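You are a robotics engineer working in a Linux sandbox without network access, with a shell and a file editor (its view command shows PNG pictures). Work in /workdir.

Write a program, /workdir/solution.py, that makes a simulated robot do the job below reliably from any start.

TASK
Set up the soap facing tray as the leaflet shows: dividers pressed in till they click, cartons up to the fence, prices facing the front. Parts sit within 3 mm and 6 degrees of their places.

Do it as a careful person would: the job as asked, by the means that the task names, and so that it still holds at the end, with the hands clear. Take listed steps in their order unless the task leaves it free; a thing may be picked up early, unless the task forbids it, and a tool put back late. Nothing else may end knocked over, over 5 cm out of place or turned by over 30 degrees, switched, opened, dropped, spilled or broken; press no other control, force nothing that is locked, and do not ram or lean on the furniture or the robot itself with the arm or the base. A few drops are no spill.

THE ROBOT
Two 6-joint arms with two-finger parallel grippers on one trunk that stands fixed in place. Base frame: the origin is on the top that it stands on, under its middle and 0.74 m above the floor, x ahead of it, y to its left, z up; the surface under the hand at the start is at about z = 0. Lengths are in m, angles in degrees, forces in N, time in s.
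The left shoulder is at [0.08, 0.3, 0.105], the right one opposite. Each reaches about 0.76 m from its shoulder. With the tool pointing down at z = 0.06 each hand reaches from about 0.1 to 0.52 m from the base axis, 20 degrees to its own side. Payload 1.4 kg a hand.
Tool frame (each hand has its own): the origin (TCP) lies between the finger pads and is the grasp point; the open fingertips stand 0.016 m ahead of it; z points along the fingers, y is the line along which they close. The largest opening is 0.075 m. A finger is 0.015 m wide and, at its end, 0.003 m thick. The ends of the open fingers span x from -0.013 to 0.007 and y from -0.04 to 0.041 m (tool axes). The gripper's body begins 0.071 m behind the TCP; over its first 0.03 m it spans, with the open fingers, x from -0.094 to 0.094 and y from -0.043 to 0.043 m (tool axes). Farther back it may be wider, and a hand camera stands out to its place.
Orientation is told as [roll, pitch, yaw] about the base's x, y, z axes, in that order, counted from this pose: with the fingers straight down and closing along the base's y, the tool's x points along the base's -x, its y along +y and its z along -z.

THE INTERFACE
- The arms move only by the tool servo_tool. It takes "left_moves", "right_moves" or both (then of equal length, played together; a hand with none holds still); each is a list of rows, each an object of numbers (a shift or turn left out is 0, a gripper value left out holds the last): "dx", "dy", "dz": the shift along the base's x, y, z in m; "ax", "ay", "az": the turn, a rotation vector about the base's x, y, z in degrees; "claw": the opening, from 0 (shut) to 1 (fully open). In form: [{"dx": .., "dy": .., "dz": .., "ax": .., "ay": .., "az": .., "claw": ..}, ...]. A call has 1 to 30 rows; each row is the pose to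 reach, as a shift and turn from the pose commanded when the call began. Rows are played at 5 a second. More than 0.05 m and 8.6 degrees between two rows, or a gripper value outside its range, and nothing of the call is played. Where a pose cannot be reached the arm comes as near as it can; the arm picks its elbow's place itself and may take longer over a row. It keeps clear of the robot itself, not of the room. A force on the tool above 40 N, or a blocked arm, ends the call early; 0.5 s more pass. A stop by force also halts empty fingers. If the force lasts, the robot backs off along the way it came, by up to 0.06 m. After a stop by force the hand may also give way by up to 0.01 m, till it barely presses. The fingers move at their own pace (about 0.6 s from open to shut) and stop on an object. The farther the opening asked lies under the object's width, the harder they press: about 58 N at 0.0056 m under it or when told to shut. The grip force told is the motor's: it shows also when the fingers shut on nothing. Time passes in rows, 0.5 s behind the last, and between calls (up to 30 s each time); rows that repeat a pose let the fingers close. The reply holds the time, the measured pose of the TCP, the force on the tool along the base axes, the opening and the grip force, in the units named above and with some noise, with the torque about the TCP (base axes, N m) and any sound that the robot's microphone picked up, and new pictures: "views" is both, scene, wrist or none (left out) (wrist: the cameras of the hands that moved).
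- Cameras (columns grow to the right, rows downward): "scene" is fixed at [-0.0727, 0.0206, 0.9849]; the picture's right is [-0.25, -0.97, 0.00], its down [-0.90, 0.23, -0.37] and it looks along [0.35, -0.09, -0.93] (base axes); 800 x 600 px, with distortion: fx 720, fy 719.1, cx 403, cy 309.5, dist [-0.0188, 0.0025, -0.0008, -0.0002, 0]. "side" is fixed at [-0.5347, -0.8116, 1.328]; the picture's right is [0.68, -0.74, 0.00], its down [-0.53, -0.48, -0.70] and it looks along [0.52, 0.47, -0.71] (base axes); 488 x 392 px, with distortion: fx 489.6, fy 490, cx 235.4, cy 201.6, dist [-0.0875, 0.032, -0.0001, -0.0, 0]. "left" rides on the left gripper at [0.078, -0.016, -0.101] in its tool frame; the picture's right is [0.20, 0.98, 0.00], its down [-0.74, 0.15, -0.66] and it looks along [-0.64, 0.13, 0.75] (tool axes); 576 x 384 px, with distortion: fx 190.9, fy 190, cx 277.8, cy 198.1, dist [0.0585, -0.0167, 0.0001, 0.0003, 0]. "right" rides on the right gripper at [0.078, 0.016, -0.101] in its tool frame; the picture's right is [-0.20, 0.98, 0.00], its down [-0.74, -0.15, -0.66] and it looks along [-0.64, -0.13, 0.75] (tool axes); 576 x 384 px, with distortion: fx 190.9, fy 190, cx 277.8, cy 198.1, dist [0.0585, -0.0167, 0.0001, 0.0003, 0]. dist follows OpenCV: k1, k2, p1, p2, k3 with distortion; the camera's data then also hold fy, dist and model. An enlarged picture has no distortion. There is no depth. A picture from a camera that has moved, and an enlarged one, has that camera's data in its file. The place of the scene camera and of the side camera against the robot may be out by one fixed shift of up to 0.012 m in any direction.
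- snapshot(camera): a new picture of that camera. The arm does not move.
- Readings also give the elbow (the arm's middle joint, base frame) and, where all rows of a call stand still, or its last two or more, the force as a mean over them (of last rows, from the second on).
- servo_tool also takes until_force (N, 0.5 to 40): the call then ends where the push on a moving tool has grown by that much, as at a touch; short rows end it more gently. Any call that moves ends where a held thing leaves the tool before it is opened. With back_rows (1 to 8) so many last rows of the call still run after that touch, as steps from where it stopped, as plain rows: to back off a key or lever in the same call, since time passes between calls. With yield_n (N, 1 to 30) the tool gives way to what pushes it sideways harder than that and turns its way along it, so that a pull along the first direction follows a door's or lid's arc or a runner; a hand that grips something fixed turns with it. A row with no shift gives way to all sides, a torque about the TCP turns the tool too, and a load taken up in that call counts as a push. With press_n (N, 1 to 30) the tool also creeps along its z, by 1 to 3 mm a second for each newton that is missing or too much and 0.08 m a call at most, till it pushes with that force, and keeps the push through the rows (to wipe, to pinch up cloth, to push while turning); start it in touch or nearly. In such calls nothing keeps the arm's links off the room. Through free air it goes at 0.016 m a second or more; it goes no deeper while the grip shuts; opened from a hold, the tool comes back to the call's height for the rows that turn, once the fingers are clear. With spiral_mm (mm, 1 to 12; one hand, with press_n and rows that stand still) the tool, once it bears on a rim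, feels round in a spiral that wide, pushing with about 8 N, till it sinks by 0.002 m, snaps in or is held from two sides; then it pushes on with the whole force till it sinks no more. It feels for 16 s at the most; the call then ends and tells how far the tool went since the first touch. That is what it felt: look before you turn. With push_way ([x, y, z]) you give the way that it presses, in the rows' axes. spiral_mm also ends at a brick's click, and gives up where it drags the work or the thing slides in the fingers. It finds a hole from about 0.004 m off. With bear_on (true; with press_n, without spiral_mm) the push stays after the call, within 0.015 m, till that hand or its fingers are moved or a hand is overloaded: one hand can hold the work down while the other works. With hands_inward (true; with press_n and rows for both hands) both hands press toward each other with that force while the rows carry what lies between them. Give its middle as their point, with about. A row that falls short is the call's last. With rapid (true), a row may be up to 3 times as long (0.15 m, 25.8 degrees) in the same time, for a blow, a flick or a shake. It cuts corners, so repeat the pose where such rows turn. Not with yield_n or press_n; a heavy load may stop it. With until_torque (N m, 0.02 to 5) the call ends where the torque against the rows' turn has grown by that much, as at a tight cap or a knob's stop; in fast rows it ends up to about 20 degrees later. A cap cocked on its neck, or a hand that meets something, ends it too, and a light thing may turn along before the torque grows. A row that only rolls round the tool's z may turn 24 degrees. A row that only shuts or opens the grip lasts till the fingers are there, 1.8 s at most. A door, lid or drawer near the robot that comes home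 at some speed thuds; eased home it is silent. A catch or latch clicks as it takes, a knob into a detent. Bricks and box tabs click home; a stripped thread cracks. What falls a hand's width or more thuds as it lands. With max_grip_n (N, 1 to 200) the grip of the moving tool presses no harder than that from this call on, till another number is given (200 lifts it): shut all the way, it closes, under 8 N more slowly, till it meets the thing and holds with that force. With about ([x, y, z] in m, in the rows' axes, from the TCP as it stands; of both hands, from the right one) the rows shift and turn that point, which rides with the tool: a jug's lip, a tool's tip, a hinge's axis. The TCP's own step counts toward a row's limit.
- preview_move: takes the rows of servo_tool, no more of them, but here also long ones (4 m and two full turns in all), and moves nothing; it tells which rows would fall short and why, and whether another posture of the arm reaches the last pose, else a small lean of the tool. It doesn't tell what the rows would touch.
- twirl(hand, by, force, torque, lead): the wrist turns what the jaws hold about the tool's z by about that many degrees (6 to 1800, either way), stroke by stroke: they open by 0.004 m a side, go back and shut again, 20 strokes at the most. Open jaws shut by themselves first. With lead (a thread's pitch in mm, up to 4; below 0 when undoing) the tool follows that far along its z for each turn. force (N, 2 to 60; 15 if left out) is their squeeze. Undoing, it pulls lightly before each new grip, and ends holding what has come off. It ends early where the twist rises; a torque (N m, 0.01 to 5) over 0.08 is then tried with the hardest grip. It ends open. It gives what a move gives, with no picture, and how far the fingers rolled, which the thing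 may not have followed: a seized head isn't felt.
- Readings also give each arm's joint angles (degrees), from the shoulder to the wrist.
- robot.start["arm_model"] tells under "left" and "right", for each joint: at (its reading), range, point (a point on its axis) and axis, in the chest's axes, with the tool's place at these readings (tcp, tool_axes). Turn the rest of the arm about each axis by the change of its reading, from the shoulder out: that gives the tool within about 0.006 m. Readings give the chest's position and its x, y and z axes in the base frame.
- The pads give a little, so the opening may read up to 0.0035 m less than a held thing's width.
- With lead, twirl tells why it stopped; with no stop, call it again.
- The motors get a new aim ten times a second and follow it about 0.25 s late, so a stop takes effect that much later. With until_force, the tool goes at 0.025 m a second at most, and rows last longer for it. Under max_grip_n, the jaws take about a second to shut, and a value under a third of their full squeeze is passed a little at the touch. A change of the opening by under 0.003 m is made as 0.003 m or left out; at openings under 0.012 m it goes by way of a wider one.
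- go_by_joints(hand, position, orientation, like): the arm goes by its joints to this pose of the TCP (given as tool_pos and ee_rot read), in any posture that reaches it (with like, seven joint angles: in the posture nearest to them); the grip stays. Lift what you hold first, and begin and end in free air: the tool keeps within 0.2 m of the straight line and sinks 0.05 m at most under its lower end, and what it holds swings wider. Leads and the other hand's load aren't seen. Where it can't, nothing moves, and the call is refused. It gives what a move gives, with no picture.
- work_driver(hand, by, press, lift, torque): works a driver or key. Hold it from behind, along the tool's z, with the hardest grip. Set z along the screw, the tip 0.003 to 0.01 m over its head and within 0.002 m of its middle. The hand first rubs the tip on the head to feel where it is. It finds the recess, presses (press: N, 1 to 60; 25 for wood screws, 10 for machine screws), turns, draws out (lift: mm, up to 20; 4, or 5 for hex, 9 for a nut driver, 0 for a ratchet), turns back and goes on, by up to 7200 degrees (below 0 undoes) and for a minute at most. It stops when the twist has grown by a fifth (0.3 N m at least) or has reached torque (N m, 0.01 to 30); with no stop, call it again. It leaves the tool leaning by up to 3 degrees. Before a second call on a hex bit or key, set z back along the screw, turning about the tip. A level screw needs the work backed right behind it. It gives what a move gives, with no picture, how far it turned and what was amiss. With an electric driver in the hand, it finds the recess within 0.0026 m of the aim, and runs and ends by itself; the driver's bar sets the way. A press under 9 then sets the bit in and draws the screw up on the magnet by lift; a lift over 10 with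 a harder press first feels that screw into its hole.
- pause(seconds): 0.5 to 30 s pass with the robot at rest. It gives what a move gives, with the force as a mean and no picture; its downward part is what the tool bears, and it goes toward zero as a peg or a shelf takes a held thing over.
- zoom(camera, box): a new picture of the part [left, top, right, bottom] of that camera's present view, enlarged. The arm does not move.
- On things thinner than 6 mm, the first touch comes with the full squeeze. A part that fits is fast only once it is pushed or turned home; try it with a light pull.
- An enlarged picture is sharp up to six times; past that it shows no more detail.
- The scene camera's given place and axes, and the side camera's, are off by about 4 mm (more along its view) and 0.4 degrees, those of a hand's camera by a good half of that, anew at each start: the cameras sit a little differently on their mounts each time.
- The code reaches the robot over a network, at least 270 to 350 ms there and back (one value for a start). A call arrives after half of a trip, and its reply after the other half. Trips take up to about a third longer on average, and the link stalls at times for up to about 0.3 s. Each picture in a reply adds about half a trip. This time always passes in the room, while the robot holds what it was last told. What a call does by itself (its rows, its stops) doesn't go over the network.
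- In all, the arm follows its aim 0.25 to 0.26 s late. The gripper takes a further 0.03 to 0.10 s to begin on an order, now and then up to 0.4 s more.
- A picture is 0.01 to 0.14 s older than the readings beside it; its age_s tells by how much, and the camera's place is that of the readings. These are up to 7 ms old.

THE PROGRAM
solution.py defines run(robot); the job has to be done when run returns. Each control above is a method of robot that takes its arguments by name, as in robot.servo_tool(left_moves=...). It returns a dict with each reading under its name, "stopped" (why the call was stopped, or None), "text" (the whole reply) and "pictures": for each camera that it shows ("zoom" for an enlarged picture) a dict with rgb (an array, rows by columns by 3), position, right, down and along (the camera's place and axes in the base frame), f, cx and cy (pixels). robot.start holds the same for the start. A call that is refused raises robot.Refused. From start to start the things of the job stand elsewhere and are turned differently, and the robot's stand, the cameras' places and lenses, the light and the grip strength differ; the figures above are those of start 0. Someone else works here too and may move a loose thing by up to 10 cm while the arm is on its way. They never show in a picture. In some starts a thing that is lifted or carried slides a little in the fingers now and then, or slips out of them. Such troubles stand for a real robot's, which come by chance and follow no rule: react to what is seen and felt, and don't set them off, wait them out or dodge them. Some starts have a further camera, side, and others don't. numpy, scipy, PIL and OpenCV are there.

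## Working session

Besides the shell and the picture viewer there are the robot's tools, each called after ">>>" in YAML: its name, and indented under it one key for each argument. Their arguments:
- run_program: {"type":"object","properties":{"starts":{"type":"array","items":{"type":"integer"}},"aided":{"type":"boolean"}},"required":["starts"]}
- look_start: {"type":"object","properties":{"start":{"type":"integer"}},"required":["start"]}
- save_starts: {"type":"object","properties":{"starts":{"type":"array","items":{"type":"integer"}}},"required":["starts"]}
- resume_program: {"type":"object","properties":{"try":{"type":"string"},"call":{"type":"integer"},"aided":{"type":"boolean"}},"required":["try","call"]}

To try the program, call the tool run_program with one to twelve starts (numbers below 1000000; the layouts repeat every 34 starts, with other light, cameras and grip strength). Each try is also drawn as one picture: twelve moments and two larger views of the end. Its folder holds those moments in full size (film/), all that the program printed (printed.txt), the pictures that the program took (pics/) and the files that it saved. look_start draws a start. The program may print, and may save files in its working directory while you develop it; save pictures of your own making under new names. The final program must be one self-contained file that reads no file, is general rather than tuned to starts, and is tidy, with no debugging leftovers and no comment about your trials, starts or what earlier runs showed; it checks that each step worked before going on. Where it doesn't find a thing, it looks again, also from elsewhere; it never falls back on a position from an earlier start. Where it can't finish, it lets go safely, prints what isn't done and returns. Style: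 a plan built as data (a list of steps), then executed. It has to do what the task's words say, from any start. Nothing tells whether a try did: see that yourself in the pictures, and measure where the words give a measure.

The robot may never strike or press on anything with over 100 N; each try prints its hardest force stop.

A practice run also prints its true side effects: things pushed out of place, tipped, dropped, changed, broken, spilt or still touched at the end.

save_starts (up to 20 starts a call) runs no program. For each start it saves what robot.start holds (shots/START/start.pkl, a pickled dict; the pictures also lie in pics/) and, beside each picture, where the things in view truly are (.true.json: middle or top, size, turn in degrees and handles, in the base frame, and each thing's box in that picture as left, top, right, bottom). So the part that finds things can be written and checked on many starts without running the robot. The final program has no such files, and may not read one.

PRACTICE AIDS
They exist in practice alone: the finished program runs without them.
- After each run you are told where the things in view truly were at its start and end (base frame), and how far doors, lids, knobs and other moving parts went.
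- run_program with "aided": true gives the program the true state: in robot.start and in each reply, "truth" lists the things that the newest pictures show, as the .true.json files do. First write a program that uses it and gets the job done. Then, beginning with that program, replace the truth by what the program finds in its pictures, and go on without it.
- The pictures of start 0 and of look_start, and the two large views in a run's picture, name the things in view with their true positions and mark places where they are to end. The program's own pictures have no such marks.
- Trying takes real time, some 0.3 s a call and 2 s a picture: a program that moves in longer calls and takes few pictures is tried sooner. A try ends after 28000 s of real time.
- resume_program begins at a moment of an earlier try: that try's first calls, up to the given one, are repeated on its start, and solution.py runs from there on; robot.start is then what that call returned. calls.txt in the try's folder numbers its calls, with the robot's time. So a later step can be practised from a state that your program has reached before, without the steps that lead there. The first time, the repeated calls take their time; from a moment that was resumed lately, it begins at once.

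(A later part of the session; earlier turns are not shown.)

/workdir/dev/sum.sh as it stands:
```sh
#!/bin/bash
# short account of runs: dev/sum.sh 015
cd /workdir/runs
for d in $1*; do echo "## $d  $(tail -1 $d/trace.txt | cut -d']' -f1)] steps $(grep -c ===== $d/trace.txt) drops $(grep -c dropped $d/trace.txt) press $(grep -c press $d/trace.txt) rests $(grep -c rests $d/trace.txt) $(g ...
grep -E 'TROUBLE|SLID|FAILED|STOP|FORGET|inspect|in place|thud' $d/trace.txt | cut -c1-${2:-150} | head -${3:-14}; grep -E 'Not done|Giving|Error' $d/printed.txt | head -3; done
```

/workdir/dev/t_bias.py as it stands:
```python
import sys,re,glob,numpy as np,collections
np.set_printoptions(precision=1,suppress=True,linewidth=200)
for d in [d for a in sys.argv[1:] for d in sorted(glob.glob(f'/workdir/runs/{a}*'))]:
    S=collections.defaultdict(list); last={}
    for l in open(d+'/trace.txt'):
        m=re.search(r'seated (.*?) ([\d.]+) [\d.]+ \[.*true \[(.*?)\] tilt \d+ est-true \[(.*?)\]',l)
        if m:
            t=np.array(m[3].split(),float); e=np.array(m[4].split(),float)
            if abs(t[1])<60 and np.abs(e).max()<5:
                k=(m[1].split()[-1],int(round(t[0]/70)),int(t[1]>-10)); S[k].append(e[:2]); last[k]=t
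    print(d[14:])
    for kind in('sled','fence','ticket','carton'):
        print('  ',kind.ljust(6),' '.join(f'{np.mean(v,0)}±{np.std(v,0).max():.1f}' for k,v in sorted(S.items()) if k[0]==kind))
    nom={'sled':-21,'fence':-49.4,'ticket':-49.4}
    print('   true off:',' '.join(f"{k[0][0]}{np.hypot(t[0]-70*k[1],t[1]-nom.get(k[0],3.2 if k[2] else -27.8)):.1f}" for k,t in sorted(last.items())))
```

>>> run_program:
  starts: [41,45,53,61]
  aided: true

```text
start 41: the program ran to its end; ended at 2201 s after 1113 calls; force stops 0; side effects: none; picture: runs/027_start41/film.png
truly, at the start (base frame, m): facing tray base middle [0.372, -0.204, 0.016], turned 83.0 degrees; pull sled middle [0.425, 0.155, 0.027], turned 102.0 degrees; pull sled middle [0.434, 0.056, 0.027], turned -83.0 degrees; pull sled middle [0.41, -0.028, 0.027], turned -97.0 degrees; front fence middle [0.494, -0.187, 0.023], turned -90.0 degrees; pink price ticket middle [0.292, -0.354, 0.005], turned 11.0 degrees; pink soap carton middle [0.161, -0.345, 0.036], turned -105.0 degrees; pink soap carton middle [0.429, -0.388, 0.036], turned -91.0 degrees; green price ticket middle [0.232, -0.065, 0.005], turned 160.0 degrees; green soap carton middle [0.334, -0.495, 0.036], turned -88.0 degrees; green soap carton middle [0.356, -0.407, 0.036], turned -97.0 degrees; yellow price ticket middle [0.165, -0.173, 0.005], turned 168.0 degrees; yellow soap carton middle [0.169, -0.472, 0.036], turned -70.0 degrees; yellow soap carton middle [0.513, -0.379, 0.036], turned -102.0 degrees; lane divider middle [0.213, 0.112, 0.033], turned -89.0 degrees; lane divider middle [0.213, 0.072, 0.033], turned -89.0 degrees
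truly, at the end (base frame, m): facing tray base middle [0.372, -0.204, 0.016], turned 83.0 degrees; pull sled middle [0.393, -0.206, 0.037], turned 84.0 degrees; pull sled middle [0.401, -0.137, 0.037], turned 83.0 degrees; pull sled middle [0.385, -0.276, 0.037], turned 83.0 degrees; front fence middle [0.421, -0.21, 0.028], turned -97.0 degrees; pink price ticket middle [0.413, -0.279, 0.04], turned 83.0 degrees; pink soap carton middle [0.359, -0.274, 0.05], turned 83.0 degrees; pink soap carton middle [0.392, -0.277, 0.05], turned -97.0 degrees; green price ticket middle [0.421, -0.211, 0.04], turned 83.0 degrees; green soap carton middle [0.399, -0.208, 0.05], turned -97.0 degrees; green soap carton middle [0.367, -0.203, 0.05], turned 84.0 degrees; yellow price ticket middle [0.43, -0.141, 0.04], turned 83.0 degrees; yellow soap carton middle [0.409, -0.139, 0.05], turned -95.0 degrees; yellow soap carton middle [0.376, -0.135, 0.05], turned -97.0 degrees; lane divider middle [0.382, -0.099, 0.033], turned -97.0 degrees; lane divider middle [0.373, -0.169, 0.033], turned -97.0 degrees
At the sled: the left arm was stopped: stopped in row 6 (left hand): the held thing left the tool; the commanded pose is now the measured one.
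The sled has slipped out of the left hand.
At the yellow ticket: the yellow ticket lies another way than it seemed to.
At the green carton: the right arm was stopped: stopped in row 6 (right hand): the held thing left the tool; the commanded pose is now the measured one.
The green carton has slipped out of the right hand.

start 45: the program ran to its end; ended at 1539 s after 794 calls; force stops 0; side effects: none; picture: runs/027_start45/film.png
truly, at the start (base frame, m): facing tray base middle [0.396, 0.108, 0.016], turned -92.0 degrees; pull sled middle [0.473, 0.431, 0.027], turned -80.0 degrees; pull sled middle [0.461, 0.351, 0.027], turned -104.0 degrees; pull sled middle [0.454, 0.28, 0.027], turned -90.0 degrees; front fence middle [0.511, 0.108, 0.023], turned -88.0 degrees; pink price ticket middle [0.203, 0.323, 0.005], turned -93.0 degrees; pink soap carton middle [0.289, -0.089, 0.036], turned -97.0 degrees; pink soap carton middle [0.494, -0.114, 0.036], turned -88.0 degrees; green price ticket middle [0.33, -0.257, 0.005], turned -54.0 degrees; green soap carton middle [0.393, -0.213, 0.036], turned 156.0 degrees; green soap carton middle [0.424, -0.112, 0.036], turned -92.0 degrees; yellow price ticket middle [0.18, 0.022, 0.005], turned -95.0 degrees; yellow soap carton middle [0.21, -0.206, 0.036], turned -66.0 degrees; yellow soap carton middle [0.353, -0.115, 0.036], turned -91.0 degrees; lane divider middle [0.309, 0.419, 0.033], turned -93.0 degrees; lane divider middle [0.307, 0.379, 0.033], turned -93.0 degrees
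truly, at the end (base frame, m): facing tray base middle [0.396, 0.108, 0.016], turned -92.0 degrees; pull sled middle [0.371, 0.039, 0.037], turned -92.0 degrees; pull sled middle [0.377, 0.179, 0.037], turned -92.0 degrees; pull sled middle [0.375, 0.109, 0.037], turned -92.0 degrees; front fence middle [0.347, 0.109, 0.028], turned -92.0 degrees; pink price ticket middle [0.349, 0.181, 0.04], turned -92.0 degrees; pink soap carton middle [0.369, 0.178, 0.05], turned -92.0 degrees; pink soap carton middle [0.401, 0.178, 0.05], turned 88.0 degrees; green price ticket middle [0.346, 0.109, 0.04], turned -92.0 degrees; green soap carton middle [0.367, 0.108, 0.05], turned -91.0 degrees; green soap carton middle [0.399, 0.107, 0.05], turned -92.0 degrees; yellow price ticket middle [0.344, 0.04, 0.04], turned -92.0 degrees; yellow soap carton middle [0.396, 0.038, 0.05], turned 89.0 degrees; yellow soap carton middle [0.365, 0.039, 0.05], turned -92.0 degrees; lane divider middle [0.402, 0.213, 0.033], turned -91.0 degrees; lane divider middle [0.4, 0.143, 0.033], turned -92.0 degrees

start 53: the program ran to its end; ended at 1818 s after 990 calls; force stops 0; side effects: none; picture: runs/027_start53/film.png
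truly, at the start (base frame, m): facing tray base middle [0.374, -0.013, 0.016], turned -97.0 degrees; pull sled middle [0.533, 0.325, 0.027], turned -84.0 degrees; pull sled middle [0.384, 0.281, 0.027], turned -119.0 degrees; pull sled middle [0.439, 0.186, 0.027], turned -98.0 degrees; front fence middle [0.499, 0.019, 0.023], turned -92.0 degrees; pink price ticket middle [0.229, -0.159, 0.005], turned -95.0 degrees; pink soap carton middle [0.286, -0.19, 0.036], turned -123.0 degrees; pink soap carton middle [0.523, -0.174, 0.036], turned -84.0 degrees; green price ticket middle [0.224, 0.12, 0.005], turned 171.0 degrees; green soap carton middle [0.397, -0.327, 0.036], turned -74.0 degrees; green soap carton middle [0.409, -0.211, 0.036], turned -51.0 degrees; yellow price ticket middle [0.168, -0.138, 0.005], turned -162.0 degrees; yellow soap carton middle [0.145, -0.211, 0.036], turned -39.0 degrees; yellow soap carton middle [0.45, -0.309, 0.036], turned -91.0 degrees; lane divider middle [0.18, 0.307, 0.033], turned -78.0 degrees; lane divider middle [0.188, 0.268, 0.033], turned -78.0 degrees
truly, at the end (base frame, m): facing tray base middle [0.374, -0.013, 0.016], turned -97.0 degrees; pull sled middle [0.363, 0.058, 0.037], turned -96.0 degrees; pull sled middle [0.346, -0.081, 0.037], turned -97.0 degrees; pull sled middle [0.353, -0.011, 0.037], turned -97.0 degrees; front fence middle [0.325, -0.008, 0.028], turned -97.0 degrees; pink price ticket middle [0.333, 0.062, 0.04], turned -97.0 degrees; pink soap carton middle [0.354, 0.06, 0.05], turned -97.0 degrees; pink soap carton middle [0.385, 0.056, 0.05], turned 84.0 degrees; green price ticket middle [0.324, -0.009, 0.04], turned -97.0 degrees; green soap carton middle [0.346, -0.011, 0.05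], turned -97.0 degrees; green soap carton middle [0.378, -0.012, 0.05], turned -97.0 degrees; yellow price ticket middle [0.317, -0.076, 0.04], turned -97.0 degrees; yellow soap carton middle [0.37, -0.083, 0.05], turned 84.0 degrees; yellow soap carton middle [0.338, -0.079, 0.05], turned -96.0 degrees; lane divider middle [0.389, 0.091, 0.033], turned 84.0 degrees; lane divider middle [0.381, 0.021, 0.033], turned -96.0 degrees

start 61: the program ran to its end; ended at 1552 s after 808 calls; force stops 0; side effects: none; picture: runs/027_start61/film.png
truly, at the start (base frame, m): facing tray base middle [0.391, -0.021, 0.016], turned -92.0 degrees; pull sled middle [0.63, 0.392, 0.027], turned 107.0 degrees; pull sled middle [0.461, 0.282, 0.027], turned -62.0 degrees; pull sled middle [0.44, 0.193, 0.027], turned -90.0 degrees; front fence middle [0.51, 0.03, 0.023], turned -92.0 degrees; pink price ticket middle [0.188, 0.189, 0.005], turned 31.0 degrees; pink soap carton middle [0.236, -0.187, 0.036], turned -83.0 degrees; pink soap carton middle [0.432, -0.21, 0.036], turned -76.0 degrees; green price ticket middle [0.344, -0.227, 0.005], turned -117.0 degrees; green soap carton middle [0.383, -0.329, 0.036], turned -95.0 degrees; green soap carton middle [0.502, -0.181, 0.036], turned -84.0 degrees; yellow price ticket middle [0.183, 0.11, 0.005], turned -158.0 degrees; yellow soap carton middle [0.256, -0.3, 0.036], turned -141.0 degrees; yellow soap carton middle [0.449, -0.31, 0.036], turned -178.0 degrees; lane divider middle [0.309, 0.274, 0.033], turned -92.0 degrees; lane divider middle [0.308, 0.234, 0.033], turned -92.0 degrees
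truly, at the end (base frame, m): facing tray base middle [0.392, -0.021, 0.016], turned -92.0 degrees; pull sled middle [0.374, 0.049, 0.037], turned -93.0 degrees; pull sled middle [0.37, -0.02, 0.037], turned -92.0 degrees; pull sled middle [0.367, -0.091, 0.037], turned -92.0 degrees; front fence middle [0.342, -0.019, 0.028], turned -92.0 degrees; pink price ticket middle [0.344, 0.051, 0.04], turned -92.0 degrees; pink soap carton middle [0.365, 0.051, 0.05], turned -91.0 degrees; pink soap carton middle [0.398, 0.047, 0.05], turned -91.0 degrees; green price ticket middle [0.342, -0.018, 0.04], turned -92.0 degrees; green soap carton middle [0.363, -0.021, 0.05], turned -92.0 degrees; green soap carton middle [0.394, -0.021, 0.05], turned -93.0 degrees; yellow price ticket middle [0.339, -0.089, 0.04], turned -92.0 degrees; yellow soap carton middle [0.36, -0.09, 0.05], turned -91.0 degrees; yellow soap carton middle [0.391, -0.092, 0.05], turned -92.0 degrees; lane divider middle [0.393, -0.057, 0.033], turned -92.0 degrees; lane divider middle [0.395, 0.013, 0.033], turned -92.0 degrees
```

```bash
cd /workdir && export OMP_NUM_THREADS=1 && python dev/judge.py <<'EOF'
truly, at the end (base frame, m): facing tray base middle [0.372, -0.204, 0.016], turned 83.0 degrees; pull sled middle [0.393, -0.206, 0.037], turned 84.0 degrees; pull sled middle [0.401, -0.137, 0.037], turned 83.0 degrees; pull sled middle [0.385, -0.276, 0.037], turned 83.0 degrees; front fence middle [0.421, -0.21, 0.028], turned -97.0 degrees; pink price ticket middle [0.413, -0.279, 0.04], turned 83.0 degrees; pink soap carton middle [0.359, -0.274, 0.05], turned 83.0 degrees; pink soap carton middle [0.392, -0.277, 0.05], turned -97.0 degrees; green price ticket middle [0.421, -0.211, 0.04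], turned 83.0 degrees; green soap carton middle [0.399, -0.208, 0.05], turned -97.0 degrees; green soap carton middle [0.367, -0.203, 0.05], turned 84.0 degrees; yellow price ticket middle [0.43, -0.141, 0.04], turned 83.0 degrees; yellow soap carton middle [0.409, -0.139, 0.05], turned -95.0 degrees; yellow soap carton middle [0.376, -0.135, 0.05], turned -97.0 degrees; lane divider middle [0.382, -0.099, 0.033], turned -97.0 degrees; lane divider middle [0.373, -0.169, 0.033], turned -97.0 degrees
truly, at the end (base frame, m): facing tray base middle [0.396, 0.108, 0.016], turned -92.0 degrees; pull sled middle [0.371, 0.039, 0.037], turned -92.0 degrees; pull sled middle [0.377, 0.179, 0.037], turned -92.0 degrees; pull sled middle [0.375, 0.109, 0.037], turned -92.0 degrees; front fence middle [0.347, 0.109, 0.028], turned -92.0 degrees; pink price ticket middle [0.349, 0.181, 0.04], turned -92.0 degrees; pink soap carton middle [0.369, 0.178, 0.05], turned -92.0 degrees; pink soap carton middle [0.401, 0.178, 0.05], turned 88.0 degrees; green price ticket middle [0.346, 0.109, 0.04], turned -92.0 degrees; green soap carton middle [0.367, 0.108, 0.05], turned -91.0 degrees; green soap carton middle [0.399, 0.107, 0.05], turned -92.0 degrees; yellow price ticket middle [0.344, 0.04, 0.04], turned -92.0 degrees; yellow soap carton middle [0.396, 0.038, 0.05], turned 89.0 degrees; yellow soap carton middle [0.365, 0.039, 0.05], turned -92.0 degrees; lane divider middle [0.402, 0.213, 0.033], turned -91.0 degrees; lane divider middle [0.4, 0.143, 0.033], turned -92.0 degrees
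truly, at the end (base frame, m): facing tray base middle [0.374, -0.013, 0.016], turned -97.0 degrees; pull sled middle [0.363, 0.058, 0.037], turned -96.0 degrees; pull sled middle [0.346, -0.081, 0.037], turned -97.0 degrees; pull sled middle [0.353, -0.011, 0.037], turned -97.0 degrees; front fence middle [0.325, -0.008, 0.028], turned -97.0 degrees; pink price ticket middle [0.333, 0.062, 0.04], turned -97.0 degrees; pink soap carton middle [0.354, 0.06, 0.05], turned -97.0 degrees; pink soap carton middle [0.385, 0.056, 0.05], turned 84.0 degrees; green price ticket middle [0.324, -0.009, 0.04], turned -97.0 degrees; green soap carton middle [0.346, -0.011, 0.05], turned -97.0 degrees; green soap carton middle [0.378, -0.012, 0.05], turned -97.0 degrees; yellow price ticket middle [0.317, -0.076, 0.04], turned -97.0 degrees; yellow soap carton middle [0.37, -0.083, 0.05], turned 84.0 degrees; yellow soap carton middle [0.338, -0.079, 0.05], turned -96.0 degrees; lane divider middle [0.389, 0.091, 0.033], turned 84.0 degrees; lane divider middle [0.381, 0.021, 0.033], turned -96.0 degrees
truly, at the end (base frame, m): facing tray base middle [0.392, -0.021, 0.016], turned -92.0 degrees; pull sled middle [0.374, 0.049, 0.037], turned -93.0 degrees; pull sled middle [0.37, -0.02, 0.037], turned -92.0 degrees; pull sled middle [0.367, -0.091, 0.037], turned -92.0 degrees; front fence middle [0.342, -0.019, 0.028], turned -92.0 degrees; pink price ticket middle [0.344, 0.051, 0.04], turned -92.0 degrees; pink soap carton middle [0.365, 0.051, 0.05], turned -91.0 degrees; pink soap carton middle [0.398, 0.047, 0.05], turned -91.0 degrees; green price ticket middle [0.342, -0.018, 0.04], turned -92.0 degrees; green soap carton middle [0.363, -0.021, 0.05], turned -92.0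 degrees; green soap carton middle [0.394, -0.021, 0.05], turned -93.0 degrees; yellow price ticket middle [0.339, -0.089, 0.04], turned -92.0 degrees; yellow soap carton middle [0.36, -0.09, 0.05], turned -91.0 degrees; yellow soap carton middle [0.391, -0.092, 0.05], turned -92.0 degrees; lane divider middle [0.393, -0.057, 0.033], turned -92.0 degrees; lane divider middle [0.395, 0.013, 0.033], turned -92.0 degrees
EOF
dev/sum.sh 027 150 130; python dev/t_bias.py 027 | tail -40; cat dev/judge.py
```

```text
worst 1.9 n=15 ps(0.6,-0.1,0|1) ps(0.0,0.4,0|0) ps(0.1,-0.7,0|0) ff(0.0,0.0,0|0) pt(0.6,-0.4,0|0) pc(-1.1,1.2,0|0) pc(-0.0,-0.9,0|0) gt(-1.0,-0.1,0|0) gc(-0.7,0.5,0|0) gc(0.4,1.9,0|1) yt(-0.4,-0.5,0|0) yc(-1.0,-1.0,0|2) yc(-1.0,1.2,0|0) ld(0.4,-0.5,0|0) ld(-0.1,-0.1,0|0)
worst 1.9 n=15 ps(-0.2,-1.6,0|0) ps(-0.3,-0.5,0|0) ps(-0.3,-0.0,0|0) ff(0.7,0.4,0|0) pt(-1.3,-0.1,0|0) pc(1.0,-1.6,0|0) pc(-0.1,-0.6,0|0) gt(0.7,-0.6,0|0) gc(1.0,-1.2,0|1) gc(0.9,-0.2,0|0) yt(-0.2,-0.2,0|0) yc(-0.0,-0.8,0|1) yc(0.0,-0.8,0|0) ld(-0.1,-1.1,0|1) ld(-0.1,-0.6,0|0)
worst 2.2 n=15 ps(0.9,1.4,0|1) ps(0.9,1.5,0|0) ps(0.6,-0.1,0|0) ff(1.0,0.2,0|0) pt(0.6,-0.4,0|0) pc(-0.0,-0.9,0|0) pc(0.2,-0.7,0|1) gt(2.1,-0.7,0|0) gc(1.4,-0.2,0|0) gc(-1.5,0.6,0|0) yt(-0.5,0.5,0|0) yc(-0.0,1.4,0|1) yc(-0.1,0.1,0|1) ld(-0.1,-1.2,0|1) ld(0.4,-0.6,0|1)
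worst 2.0 n=15 ps(0.7,0.6,0|-1) ps(-0.2,-1.0,0|0) ps(0.8,-1.5,0|0) ff(-0.3,-0.6,0|0) pt(-0.3,-1.1,0|0) pc(-1.0,-1.7,0|1) pc(1.8,0.4,0|1) gt(-1.3,-0.7,0|0) gc(1.0,-1.2,0|0) gc(-0.1,-1.2,0|-1) yt(-0.2,-1.2,0|0) yc(0.1,-1.8,0|1) yc(1.0,-1.7,0|0) ld(0.9,-1.1,0|0) ld(0.9,-1.6,0|0)
## 027_start41  [1113] steps 31 drops 28 press 5 rests 0 1533s
[206] route 0.7 sled [ 0.392 -0.276  0.037] [('right', [[0.0, 1.0, 0.0], [0.0, 0.0, -1.0], [0.0, 0.05, 0.02]])] last in place 
[229] route 0.7 sled [ 0.389 -0.276  0.037] [('right', [[-0.0, -1.0, -0.0], [0.0, 0.0, -1.0], [0.0, 0.05, 0.02]])] last in place 
[290] route 0.7 sled [ 0.393 -0.206  0.037] [('right', [[0.0, 1.0, 0.0], [0.17, 0.0, -0.98], [-0.0, 0.05, 0.02]])] last in place 
[320] STOPPED stopped in row 6 (left hand): the held thing left the tool; the commanded pose is now the measured one
[320] TROUBLE the left arm was stopped: stopped in row 6 (left hand): the held thing left the tool; the commanded pose is now the measured one
[579] SLID
[584] SLID
[609] SLID
[614] SLID
[624] SLID
[636] SLID
[638] SLID
[658] TROUBLE the yellow ticket lies another way than it seemed to
[822] route 0.7 yellow carton [ 0.409 -0.139  0.05 ] [('right', [[0.0, 1.0, 0.0], [0.17, 0.0, -0.98], [-0.0, 0.0, 0.03]])] last in place 
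[837] SLID
[850] route 0.7 yellow carton [ 0.409 -0.139  0.05 ] [('right', [[0.0, 1.0, 0.0], [0.34, 0.0, -0.94], [-0.0, 0.0, 0.03]])] last in place 
[874] SLID
[966] STOPPED stopped in row 6 (right hand): the held thing left the tool; the commanded pose is now the measured one
[966] TROUBLE the right arm was stopped: stopped in row 6 (right hand): the held thing left the tool; the commanded pose is now the measured one
[1028] route 3.1 green carton [ 0.369 -0.201  0.05 ] [('right', [[-1.0, -0.0, -0.0], [0.0, 0.5, -0.87], [0.0, -0.0, 0.03]])] last in place 
[1079] route 1.2 yellow carton [ 0.377 -0.134  0.05 ] [('right', [[1.0, 0.0, 0.0], [0.0, -0.17, -0.98], [0.0, 0.0, 0.03]])] last in place 
## 027_start45  [794] steps 22 drops 21 press 7 rests 0 1078s
[546] route 0.5 green carton [0.359 0.114 0.05 ] [('left', [[-1.0, -0.0, -0.0], [0.0, 0.17, -0.98], [0.0, -0.0, 0.03]])] last in place 
[709] route 0.6 green carton [0.39  0.114 0.05 ] [('left', [[1.0, 0.0, 0.0], [0.0, -0.17, -0.98], [0.0, 0.0, 0.03]])] last in place 
## 027_start53  [990] steps 22 drops 32 press 7 rests 0 1305s
[770] route 0.7 green carton [ 0.339 -0.006  0.05 ] [('right', [[0.0, 1.0, 0.0], [0.34, 0.0, -0.94], [-0.0, 0.0, 0.03]])] last in place 
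[971] route 0.5 yellow carton [ 0.363 -0.083  0.05 ] [('right', [[-1.0, -0.0, -0.0], [0.0, 0.17, -0.98], [0.0, -0.0, 0.03]])] last in place 
## 027_start61  [808] steps 20 drops 22 press 11 rests 0 1087s
[504] route 0.4 green ticket [ 0.337 -0.016  0.04 ] [('right', [[-0.0, -1.0, -0.0], [-0.17, 0.0, -0.98], [0.0, 0.0, 0.02]])] last in place 
[600] route 0.6 pink carton [0.361 0.051 0.05 ] [('left', [[1.0, 0.0, 0.0], [0.0, -0.17, -0.98], [0.0, 0.0, 0.03]])] last in place 
027_start41
   sled   [-0.3 -0.4]±0.2 [-0.6 -0.1]±0.2 [ 0.1 -0.1]±0.2
   fence  [-0.5  0.3]±0.5
   ticket [ 0.1 -0.7]±0.4 [-0.3 -0.4]±0.0 [-0.2 -0.2]±0.3
   carton [-0.4 -0.1]±0.2 [ 0.1 -0.5]±0.1 [-0.5 -0.2]±0.1 [0.3 0.1]±0.2 [ 0.1 -0.3]±0.2 [0.3 0. ]±0.2
   true off: c0.7 c1.8 c0.9 c1.9 c1.7 c1.4 f0.2 s0.4 s0.5 s0.1 t0.8 t1.2 t0.9
027_start45
   sled   [0.2 0. ]±0.1 [0.1 0.3]±0.1 [0.1 1.2]±0.1
   fence  [-0.6  0.1]±0.3
   ticket [ 0.7 -1.2]±0.1 [ 0.2 -0.3]±0.2 [0.  0.8]±0.1
   carton [-0.5 -0.1]±0.1 [-0.2 -0.5]±0.0 [-0.3  0.2]±0.2 [-0.6  0.3]±0.1 [0.3 0.8]±0.1 [0.2 1.4]±0.0
   true off: c1.1 c0.2 c1.4 c0.9 c1.6 c1.6 f0.4 s0.6 s0.5 s2.4 t2.0 t0.6 t1.3
027_start53
   sled   [-1.   0.1]±0.1 [-0.8 -0.4]±0.1 [-0.5 -1.4]±0.1
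   fence  [-0.8  0.2]±0.4
   ticket [-1.  -0.4]±0.2 [-0.6 -0.5]±0.3 [-0.6 -1. ]±0.3
   carton [-0.8  0.5]±0.1 [-0.2  0.5]±0.0 [-0.8 -0.6]±0.2 [ 0.3 -0.4]±0.0 [ 0.2 -1.2]±0.3 [ 0.1 -0.6]±0.2
   true off: c1.1 c0.9 c1.5 c1.6 c0.3 c1.5 f1.1 s1.5 s0.6 s2.0 t0.9 t2.4 t0.8
027_start61
   sled   [-1.   1.1]±0.1 [-0.4  1. ]±0.1 [-0.9  0.7]±0.1
   fence  [-1.2  0.9]±0.4
   ticket [-0.8  0.7]±0.2 [-0.6  0. ]±0.1 [-1.1 -0.3]±0.1
   carton [-0.4  1.1]±0.3 [-0.8  1.6]±0.0 [-0.6  1.2]±0.1 [0. 1.]±0.0 [-0.3  0.4]±0.0 [-0.5  0.9]±0.0
   true off: c2.5 c1.8 c1.8 c1.2 c1.2 c1.4 f0.6 s0.9 s1.0 s1.4 t1.8 t1.1 t0.6
"""paste 'truly, at the end' lines on stdin: errors in the tray frame (mm, deg)"""
import sys,re,numpy as np
for line in sys.stdin:
    T=[(n.strip(),np.array(eval(p))*1000,float(a)) for n,p,a in re.findall(r'(?:: |; )([a-z ]+) middle (\[[^\]]*\]), turned (-?[\d.]+)',line)]
    if not T: continue
    _,c,yaw=next(t for t in T if 'base' in t[0]); r=np.radians(yaw); R=np.array([[np.cos(r),np.sin(r)],[-np.sin(r),np.cos(r)]])
    L={'pink':-70,'green':0,'yellow':70}; out=[]; worst=0
    for n,p,a in T:
        if 'base' in n: continue
        xy=R@(p-c)[:2]; k=n.split()[-1]
        G={'sled':[(x,-21,37) for x in L.values()],'fence':[(0,-49.4,27.5)],'divider':[(x,3.4,33) for x in(-105,-35,35,105)]}.get(k) or ([(L[n.split()[0]],-49.4,40)] if k=='ticket' else [(L[n.split()[0]],y,50) for y in(-27.8,3.2)])
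        e=min((np.r_[xy,p[2]]-g for g in G),key=np.linalg.norm); per=360 if k in('sled','ticket') else 180
        da=(a-yaw+per/2)%per-per/2; worst=max(worst,np.linalg.norm(e))
        out.append(f"{n.split()[0][0]}{k[0]}({e[0]:.1f},{e[1]:.1f},{e[2]:.0f}|{da:.0f})"+('!!' if np.linalg.norm(e)>2.5 or abs(da)>4 else ''))
    print(f'worst {worst:.1f} n={len(out)}',' '.join(out))
```

View /workdir/runs/027_start41/film.png

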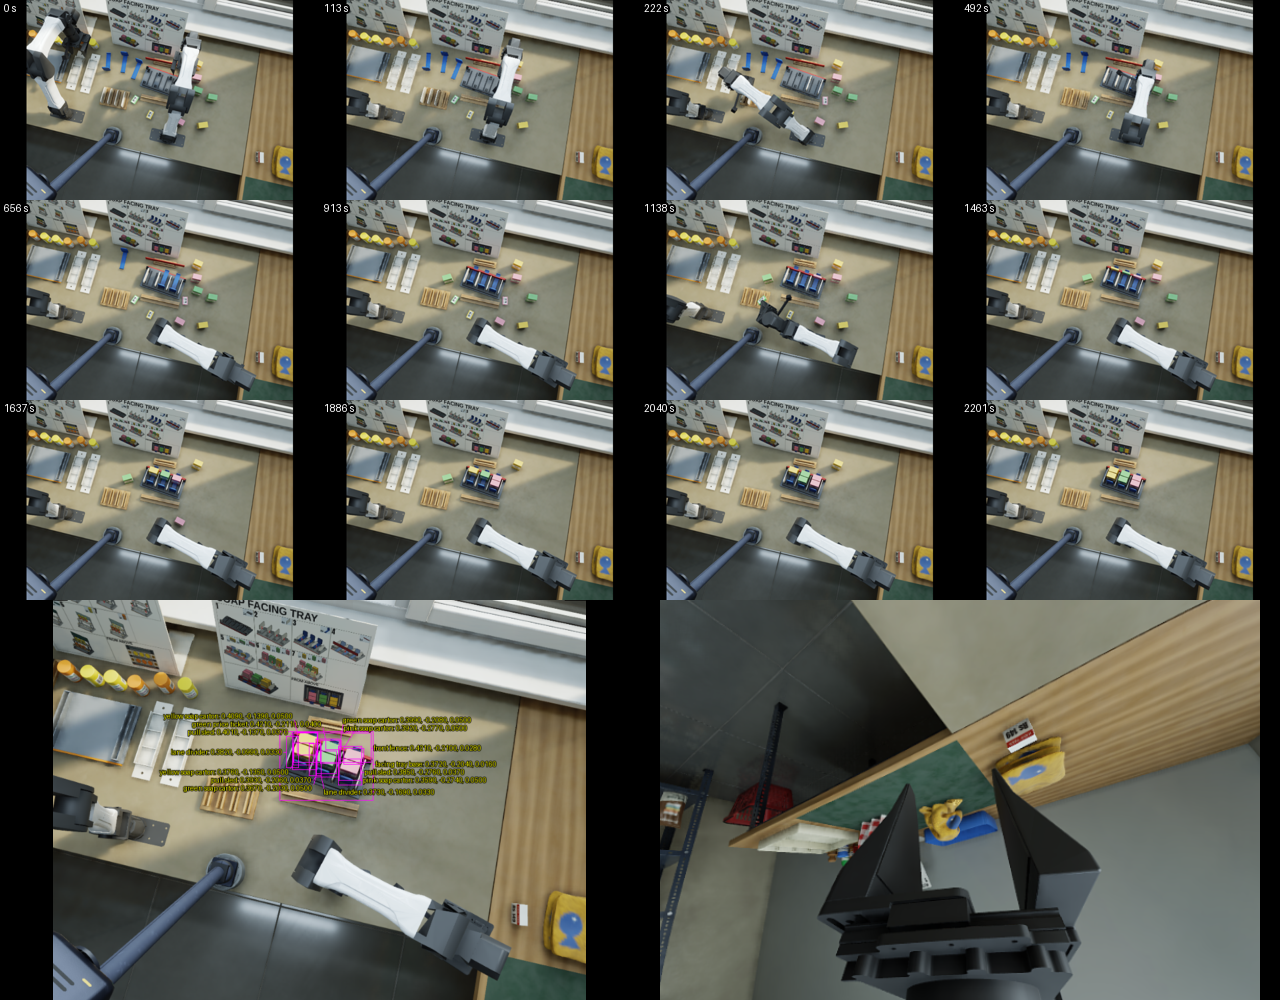

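```bash
cd /workdir && ls && ls src dev && wc -l src/*.py && cat build.sh && cat dev/sum.sh && nproc
```

```text
__pycache__
build.sh
dev
parked
pics
runs
shots
solution.py
src
start0
v
dev:
base0.py
cad.py
cad2.py
cad3.py
cad_all.py
cad_finger.py
cad_tray.py
colstat.py
e0.py
e1.py
e2.py
e3.py
e4.py
e5.py
e6.py
e7.py
ed.py
exp.py
fake.py
head.py
judge.py
lg.py
lib.py
lib0.py
mont.py
ortho.py
plot.py
sum.sh
t1.py
t_bias.py
t_cover.py
t_cover2.py
t_crop.py
t_ctl.py
t_dbg.py
t_find.py
t_label.py
t_leaf.py
t_lean.py
t_look.py
t_looks.py
t_looks2.py
t_maps.py
t_mount.py
t_plan.py
t_print.py
t_route.py
t_seated.py
t_self.py
t_shape.py
t_shape2.py
t_slid.py
t_slip.py
t_stiff.py
t_survey.py
t_tones.py
t_true.py
t_why.py
truth.py
worlds.py

src:
a_geom.py
b_models.py
c_fit.py
d_kin.py
e_find.py
f_world.py
g_arm.py
h_room.py
i_plan.py
j_job0.py
k_rig.py
l_skill.py
m_job.py
   163 src/a_geom.py
   113 src/b_models.py
   355 src/c_fit.py
    94 src/d_kin.py
   263 src/e_find.py
   324 src/f_world.py
   254 src/g_arm.py
   147 src/h_room.py
   349 src/i_plan.py
    11 src/j_job0.py
   289 src/k_rig.py
   328 src/l_skill.py
   145 src/m_job.py
  2835 total
#!/bin/bash
cd /workdir; cat src/*.py dev/head.py $@ > solution.py; python -m py_compile solution.py
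#!/bin/bash
# short account of runs: dev/sum.sh 015
cd /workdir/runs
for d in $1*; do echo "## $d  $(tail -1 $d/trace.txt | cut -d']' -f1)] steps $(grep -c ===== $d/trace.txt) drops $(grep -c dropped $d/trace.txt) press $(grep -c press $d/trace.txt) rests $(grep -c rests $d/trace.txt) $(grep ===== $d/trace.txt | tail -1 | awk '{print $NF}')s"
grep -E 'TROUBLE|SLID|FAILED|STOP|FORGET|inspect|in place|thud' $d/trace.txt | cut -c1-${2:-150} | head -${3:-14}; grep -E 'Not done|Giving|Error' $d/printed.txt | head -3; done
2
```

```bash
cd /workdir && cat src/m_job.py && cat src/j_job0.py && cat dev/head.py
```

```text
# ---------------------------------------------------------------- the job

class Job(Hands):
    """Works through a plan. Whether a step is done is judged anew from what the cameras show after every move."""

    TRIES, REFITS, TOLERANCE = 16, 7, 3 * MM

    def __init__(self, robot):
        super().__init__(robot)
        self.steps, self.done, self.tries, self.refits = [], {}, Counter(), Counter()

    def seat(self, step):
        return self.tray.pose @ shift(*np.array(step[1]) * MM)

    def occupant(self, step):
        """The part that stands at the step's place, well or badly."""
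        near = [t for t in self.world.named(step[0]) if norm(t.place[:2] - self.seat(step)[:2, 3]) < 0.015]
        return near[0] if near else None

    def misfit(self, step):
        """How far the step's part is off its place; infinite if it is not in its seat."""
        part = self.occupant(step) if self.world.named("tray") else None
        if part is None or part.astray or any(arm.load is part for arm in self.arms):
            return np.inf
        if part.kind == "divider" and self.world.is_fast(part):
            return 0.0
        seats = [self.seat(step) @ T for T in [UPRIGHT] + ALIKE[part.kind]]
        off = min((strays(part, seat) for seat in seats if is_near(part.pose, seat)), default=np.inf)
        return max(off, 0.01) if part.kind == "divider" else off

    def is_done(self, step):
        """A part has to come well within its tolerance, less so with each refit. Once there, it may drift a little."""
        self.done[step] = self.misfit(step) < max(min(1.4 + 0.3 * self.refits[step], 2.5), 2.1 * self.done.get(step, False)) * MM
        return self.done[step]

    def check_seating(self, step):
        """A part that has just been put in, but does not show where its guides would hold it, must be sitting on them.

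        A sled that has one edge on a guide leans."""
        part = self.occupant(step) if self.misfit(step) < np.inf and not self.done.get(step) else None
        if part is None or self.world.is_fast(part):
            return
        level = part.pose
        if part.kind == "sled":
            lean = Freedom([part], level @ shift(0, 0, part.shape.lo[2]), (MM, MM, 0, 0, 6 * DEG, DEG))
            fit = Fit([self.scene.close_up(part.corners)], self.world.things + self.bodies(), [part], [lean], 8)
            trace('lean', round(fit.share(part), 2), np.round(lean.change * (1e3, 1e3, 1e3, 57, 57, 57), 1), round(off_guides(part.kind, part.pose, self.seat(step)) * 1000, 1))  #DBG
        if off_guides(part.kind, part.pose, self.seat(step)) > 2.6 * MM:
            trace('ON GUIDES', part.name, off_guides(part.kind, part.pose, self.seat(step)))  #DBG
            part.astray, part.doubt = True, 3 * MM
        else:
            part.pose = level

    def next_step(self):
        """The first step that is not done, leaving out those whose part is in its seat and cannot be bettered."""
        return next((step for step in self.steps if not self.is_done(step)
                     and (self.misfit(step) == np.inf or self.refits[step] < self.REFITS)), None)

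    def blockers(self, step):
        """The parts of later steps that stand in this step's lane, where its part has to come down."""
        later = [other for other in self.steps[self.steps.index(step) + 1:] if other[0] == step[0] and other[1][0] == step[1][0]]
        return [self.occupant(other) for other in later if self.misfit(other) < np.inf and self.misfit(step) == np.inf]

    def route(self, step):
        """The legs that bring the step nearer to being done. What has fallen on the tray goes first, then what blocks the lane."""
        self.look_for("tray")
        blockers = self.blockers(step)
        placed = [self.occupant(other) for other in self.steps if other != step and self.misfit(other) < 0.01 and self.occupant(other) not in blockers]
        self.look_for(step[0], 1 + sum(part.name == step[0] for part in placed))
        loose = [t for t in self.world.things if t.kind in HOLDS and t not in placed]
        wanted = blockers or [t for t in loose if t.name == step[0]]
        fallen = [t for t in self.world.seated() if t.astray and t in loose]
        parts = [arm.load for arm in self.arms if arm.load] or fallen + [t for t in wanted if self.occupant(step) in (None, t) and t not in fallen]
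        planners = [Planner(self.arms, self.world.things, self.clutter, self.tried, part, self.seat(step), eager) for part in parts for eager in (False, True)]
        for planner in sorted(planners, key=lambda p: (p.part not in fallen, p.eager, p.eager or p.direct[0], norm(p.part.place - self.seat(step)[:3, 3]))):
            price, legs = planner.route(loose) if planner.part in wanted else planner.put_away()
            if legs:
                trace('route', round(price, 1), legs[0].part.name, np.round(legs[0].part.place, 3), [(leg.arm.side, np.round(leg.tool[:3, 1:], 2).T.tolist()) for leg in legs], 'last' if legs[-1].is_last else np.round(legs[-1].to[:3, 3], 3), 'in place' * legs[0].in_place, 'EAGER' * planner.eager)  #DBG
                return legs
        self.world.suspects.update(parts)
        raise Trouble(f"no hand can bring the {step[0]} to its place")

    def regroup(self):
        """Clears the view and looks at the table."""
        for _ in range(3):
            try:
                self.withdraw()
                return self.survey()
            except Trouble as trouble:
                trace('TROUBLE', trouble)  #DBG
                print(f"While drawing back: {trouble}.")
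        raise Trouble("the hands cannot get clear")

    def farthest_first(self, stage):
        """Of parts that are alike, the one with the longest way goes first: it has the choice, and empty slots to rest in."""
        parts = self.world.named(stage[0][0])
        if not parts or any(step[0] != stage[0][0] for step in stage):
            return stage
        return sorted(stage, key=lambda step: -sum(norm(t.place - self.seat(step)[:3, 3]) for t in parts))

    def work_through(self, plan):
        self.regroup()
        for stage in plan:
            self.steps += self.farthest_first(stage)
            while step := self.next_step():
                self.tries[step] += 1
                self.refits[step] += self.misfit(step) < np.inf
                trace('=====', step, self.tries[step], round(_tm.time() - _T0))  #DBG
                save_state(self)  #DBG
                if self.tries[step] > self.TRIES:
                    raise Trouble(f"the {step[0]} cannot be brought to its place")
                try:
                    self.go(self.route(step))
                except Trouble as trouble:
                    trace('TROUBLE', trouble)  #DBG
                    print(f"At the {step[0]}: {trouble}.")
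                self.regroup()
                self.check_seating(step)

    def finish(self):
        """Sets down whatever is still held, and takes the hands clear."""
        for _ in range(3):
            try:
                self.withdraw()
                for part in [arm.load for arm in self.arms if arm.load]:
                    legs = Planner(self.arms, self.world.things, self.clutter, self.tried, part, part.pose).put_away()[1]
                    if legs:
                        self.go(legs)
                        self.withdraw()
                return
            except Trouble as trouble:
                print(f"While finishing: {trouble}.")


def run(robot):
    job = Job(robot)
    try:
        job.begin()
        job.work_through(PLAN)
    except Trouble as trouble:
        print(f"Giving up: {trouble}.")
    job.finish()
    for step in (step for stage in PLAN for step in stage if job.misfit(step) > Job.TOLERANCE):
        print(f"Not done: the {step[0]} at {step[1]} mm on the tray.")

# ---------------------------------------------------------------- the plan

# The leaflet's steps in their order. Each lists its parts, with the place of each one's middle on the tray (mm).
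PLAN = [
    [("divider", (x, 3.4, 33)) for x in SOCKETS],
    [("sled", (x, -21, 37)) for x in LANES.values()],
    [("fence", (0, FENCE_Y, 27.5))],
    [(f"{paint} ticket", (x, FENCE_Y, 40)) for paint, x in LANES.items()],
    [(f"{paint} carton", (x, -27.6, 50)) for paint, x in LANES.items()],
    [(f"{paint} carton", (x, 3.8, 50)) for paint, x in LANES.items()]]
import pickle as _pk, time as _tm, os as _os
SCORES=[]; _N=[0,0]; _TRUTH=[[]]; _T0=_tm.time()
np.set_printoptions(linewidth=200,suppress=True)
def trace(*a):
    with open('trace.txt','a') as f: print(f'[{_N[0]}]',*a,file=f)
def logcall(name,args,reply):
    _N[0]+=1
    if reply.get('truth'):
        _TRUTH[0]=reply['truth']; _os.makedirs('cases',exist_ok=True); _pk.dump(reply['truth'],open(f'cases/{_N[0]}.truth','wb'))
    with open('texts.txt','a') as f: print(_N[0],name,{k:(v if not k.endswith('moves') else len(v)) for k,v in args.items()},reply['text'].replace('\n',' | '),file=f)
    if 'heard' in reply['text']: trace('HEARD',reply['text'].partition('heard:')[2].split('\n')[0])
    if reply['stopped']: trace('STOPPED',reply['stopped'])
def _overlay(view,things,chosen,im=None,col=(0,255,0)):
    im=view.rgb[...,::-1].copy() if im is None else im
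    for u in Edges(view,things,chosen,pitch=3).uv: im[int(round(u[1])),int(round(u[0]))]=col
    return im
def _truth_error(rig,part):
    T=_TRUTH[0]
    if isinstance(T,dict): T=T.get('things',T)
    try:
        tr=[t for t in T if 'base' in t['name']]
        c=[t for t in T if t['name'].split()[-1]==part.kind]
        if not tr or not c: return ''
        P=shift(*tr[0]['centre'][:2],0)@turn(Z,tr[0]['yaw']*DEG)
        mine=apply(inv(rig.tray.pose),part.place)
        yaw=turn(Z,heading(rig.tray.pose[:3,0])); P=shift(*tr[0]['centre'][:2],0)@yaw
        t=min(c,key=lambda t:norm(apply(inv(P),t['centre'])-mine))
        true=apply(inv(P),t['centre'])
        return f" true {np.round(true*1000,1)} tilt {t['tilt']} est-true {np.round((mine-true)*1000,1)}" if norm(mine-true)<0.03 else ''
    except Exception as e: return repr(e)
def loglook(rig,arm,view,things,fit,seen):
    _os.makedirs('looks',exist_ok=True); cv2.imwrite(f'looks/{_N[0]:04d}.jpg',_overlay(view,things,fit.chosen),[cv2.IMWRITE_JPEG_QUALITY,92,cv2.IMWRITE_JPEG_SAMPLING_FACTOR,cv2.IMWRITE_JPEG_SAMPLING_FACTOR_444])
    k=(1e3,)*3+(57.3,)*3; main=fit.chosen[-1]
    trace('look',arm.side[0],'OK' if seen else 'FAILED',' '.join(f'{t.kind[:3]}:{fit.share(t):.2f}/{fit.count.get(t,0)}' for t in fit.chosen),'hand',np.round(fit.freedoms[-1].change*k,1),*(['grip' if arm.load else 'part',np.round(fit.freedoms[-2].change*k,1)] if len(fit.freedoms)>1 else []),_truth_error(rig,main))
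_OFF=[0]
_ARMKEYS='q aim mount ahead behind opening parked in_step shut unsure grip first_grip force torque'.split()
def _state(J):
    T=J.world.things; ix=lambda t: T.index(t) if t in T else None
    return dict(things=[(t.name,t.pose,t.doubt,t.astray) for t in T],eye=J.eye.pose,table=J.scene.table,steps=J.steps,fast=J.world.fast,groups=J.world.groups,tried=[(J.arms.index(a),k,p) for a,k,p in J.tried],
        arms=[dict({k:getattr(a,k) for k in _ARMKEYS},load=ix(a.load),leg=a.leg and (a.leg.tool,a.leg.width,a.leg.depth),offset=(a.offset.state,a.offset.cover,a.offset.last)) for a in J.arms])
def save_state(J):
    _os.makedirs('states',exist_ok=True)
    if not _os.path.exists('states/start.pkl'): _pk.dump(dict(J.robot.start),open('states/start.pkl','wb'))
    _pk.dump(dict(_state(J),clutter=(J.clutter.height.astype(np.float32),J.clutter.away),backdrop=J.world.backdrop and {k:v.astype(np.float16) for k,v in J.world.backdrop.items()}),open(f'states/{_N[0]}.pkl','wb'))
def save_case(J,arm,target,doubt,zoom):
    if _OFF[0]: return
    _os.makedirs('cases',exist_ok=True)
    _pk.dump(dict(_state(J),arm=J.arms.index(arm),target=target and J.world.things.index(target),doubt=doubt,zoom=zoom),open(f'cases/{_N[0]+1}.pkl','wb'))
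class _Shim:
    def __init__(self,robot,start): self.__dict__.update(robot=robot,start=start)
    def __getattr__(self,k): return getattr(self.robot,k)
def load_state(robot,run,call,kind='states'):
    d=f'/workdir/runs/{run}/states'; S=_pk.load(open(f'{d}/../{kind}/{call}.pkl','rb')); J=Job(_Shim(robot,_pk.load(open(f'{d}/start.pkl','rb'))))
    T=J.world.things=[Thing(*t[:2]) for t in S['things']]; J.eye.pose=S['eye']; J.scene.table=S.get('table',J.scene.table); J.clutter.height,J.clutter.away=S.get('clutter',(J.clutter.height,J.clutter.away)); J.S=S; J.world.backdrop={k:v.astype(np.float32) for k,v in (S.get('backdrop') or {}).items()}; J.steps=S['steps']; J.world.fast=S['fast']; J.world.groups=S['groups']; J.tried=[(J.arms[a],k,p) for a,k,p in S['tried']]
    for t,s in zip(T,S['things']): t.doubt=s[2]; t.astray=len(s)>3 and s[3]
    for a,D in zip(J.arms,S['arms']):
        for k in _ARMKEYS: setattr(a,k,D.get(k,False))
        a.load=None if D['load'] is None else T[D['load']]; a.offset.state,a.offset.cover,a.offset.last=D['offset']; a.leg=D['leg'] and Leg(a,a.load,*D['leg'])
    _N[0]=call
    return J
def seat_error(world,part):
    class R: tray=world.named('tray')[0] if world.named('tray') else None
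    return _truth_error(R,part) if R.tray and part is not R.tray else ''
```

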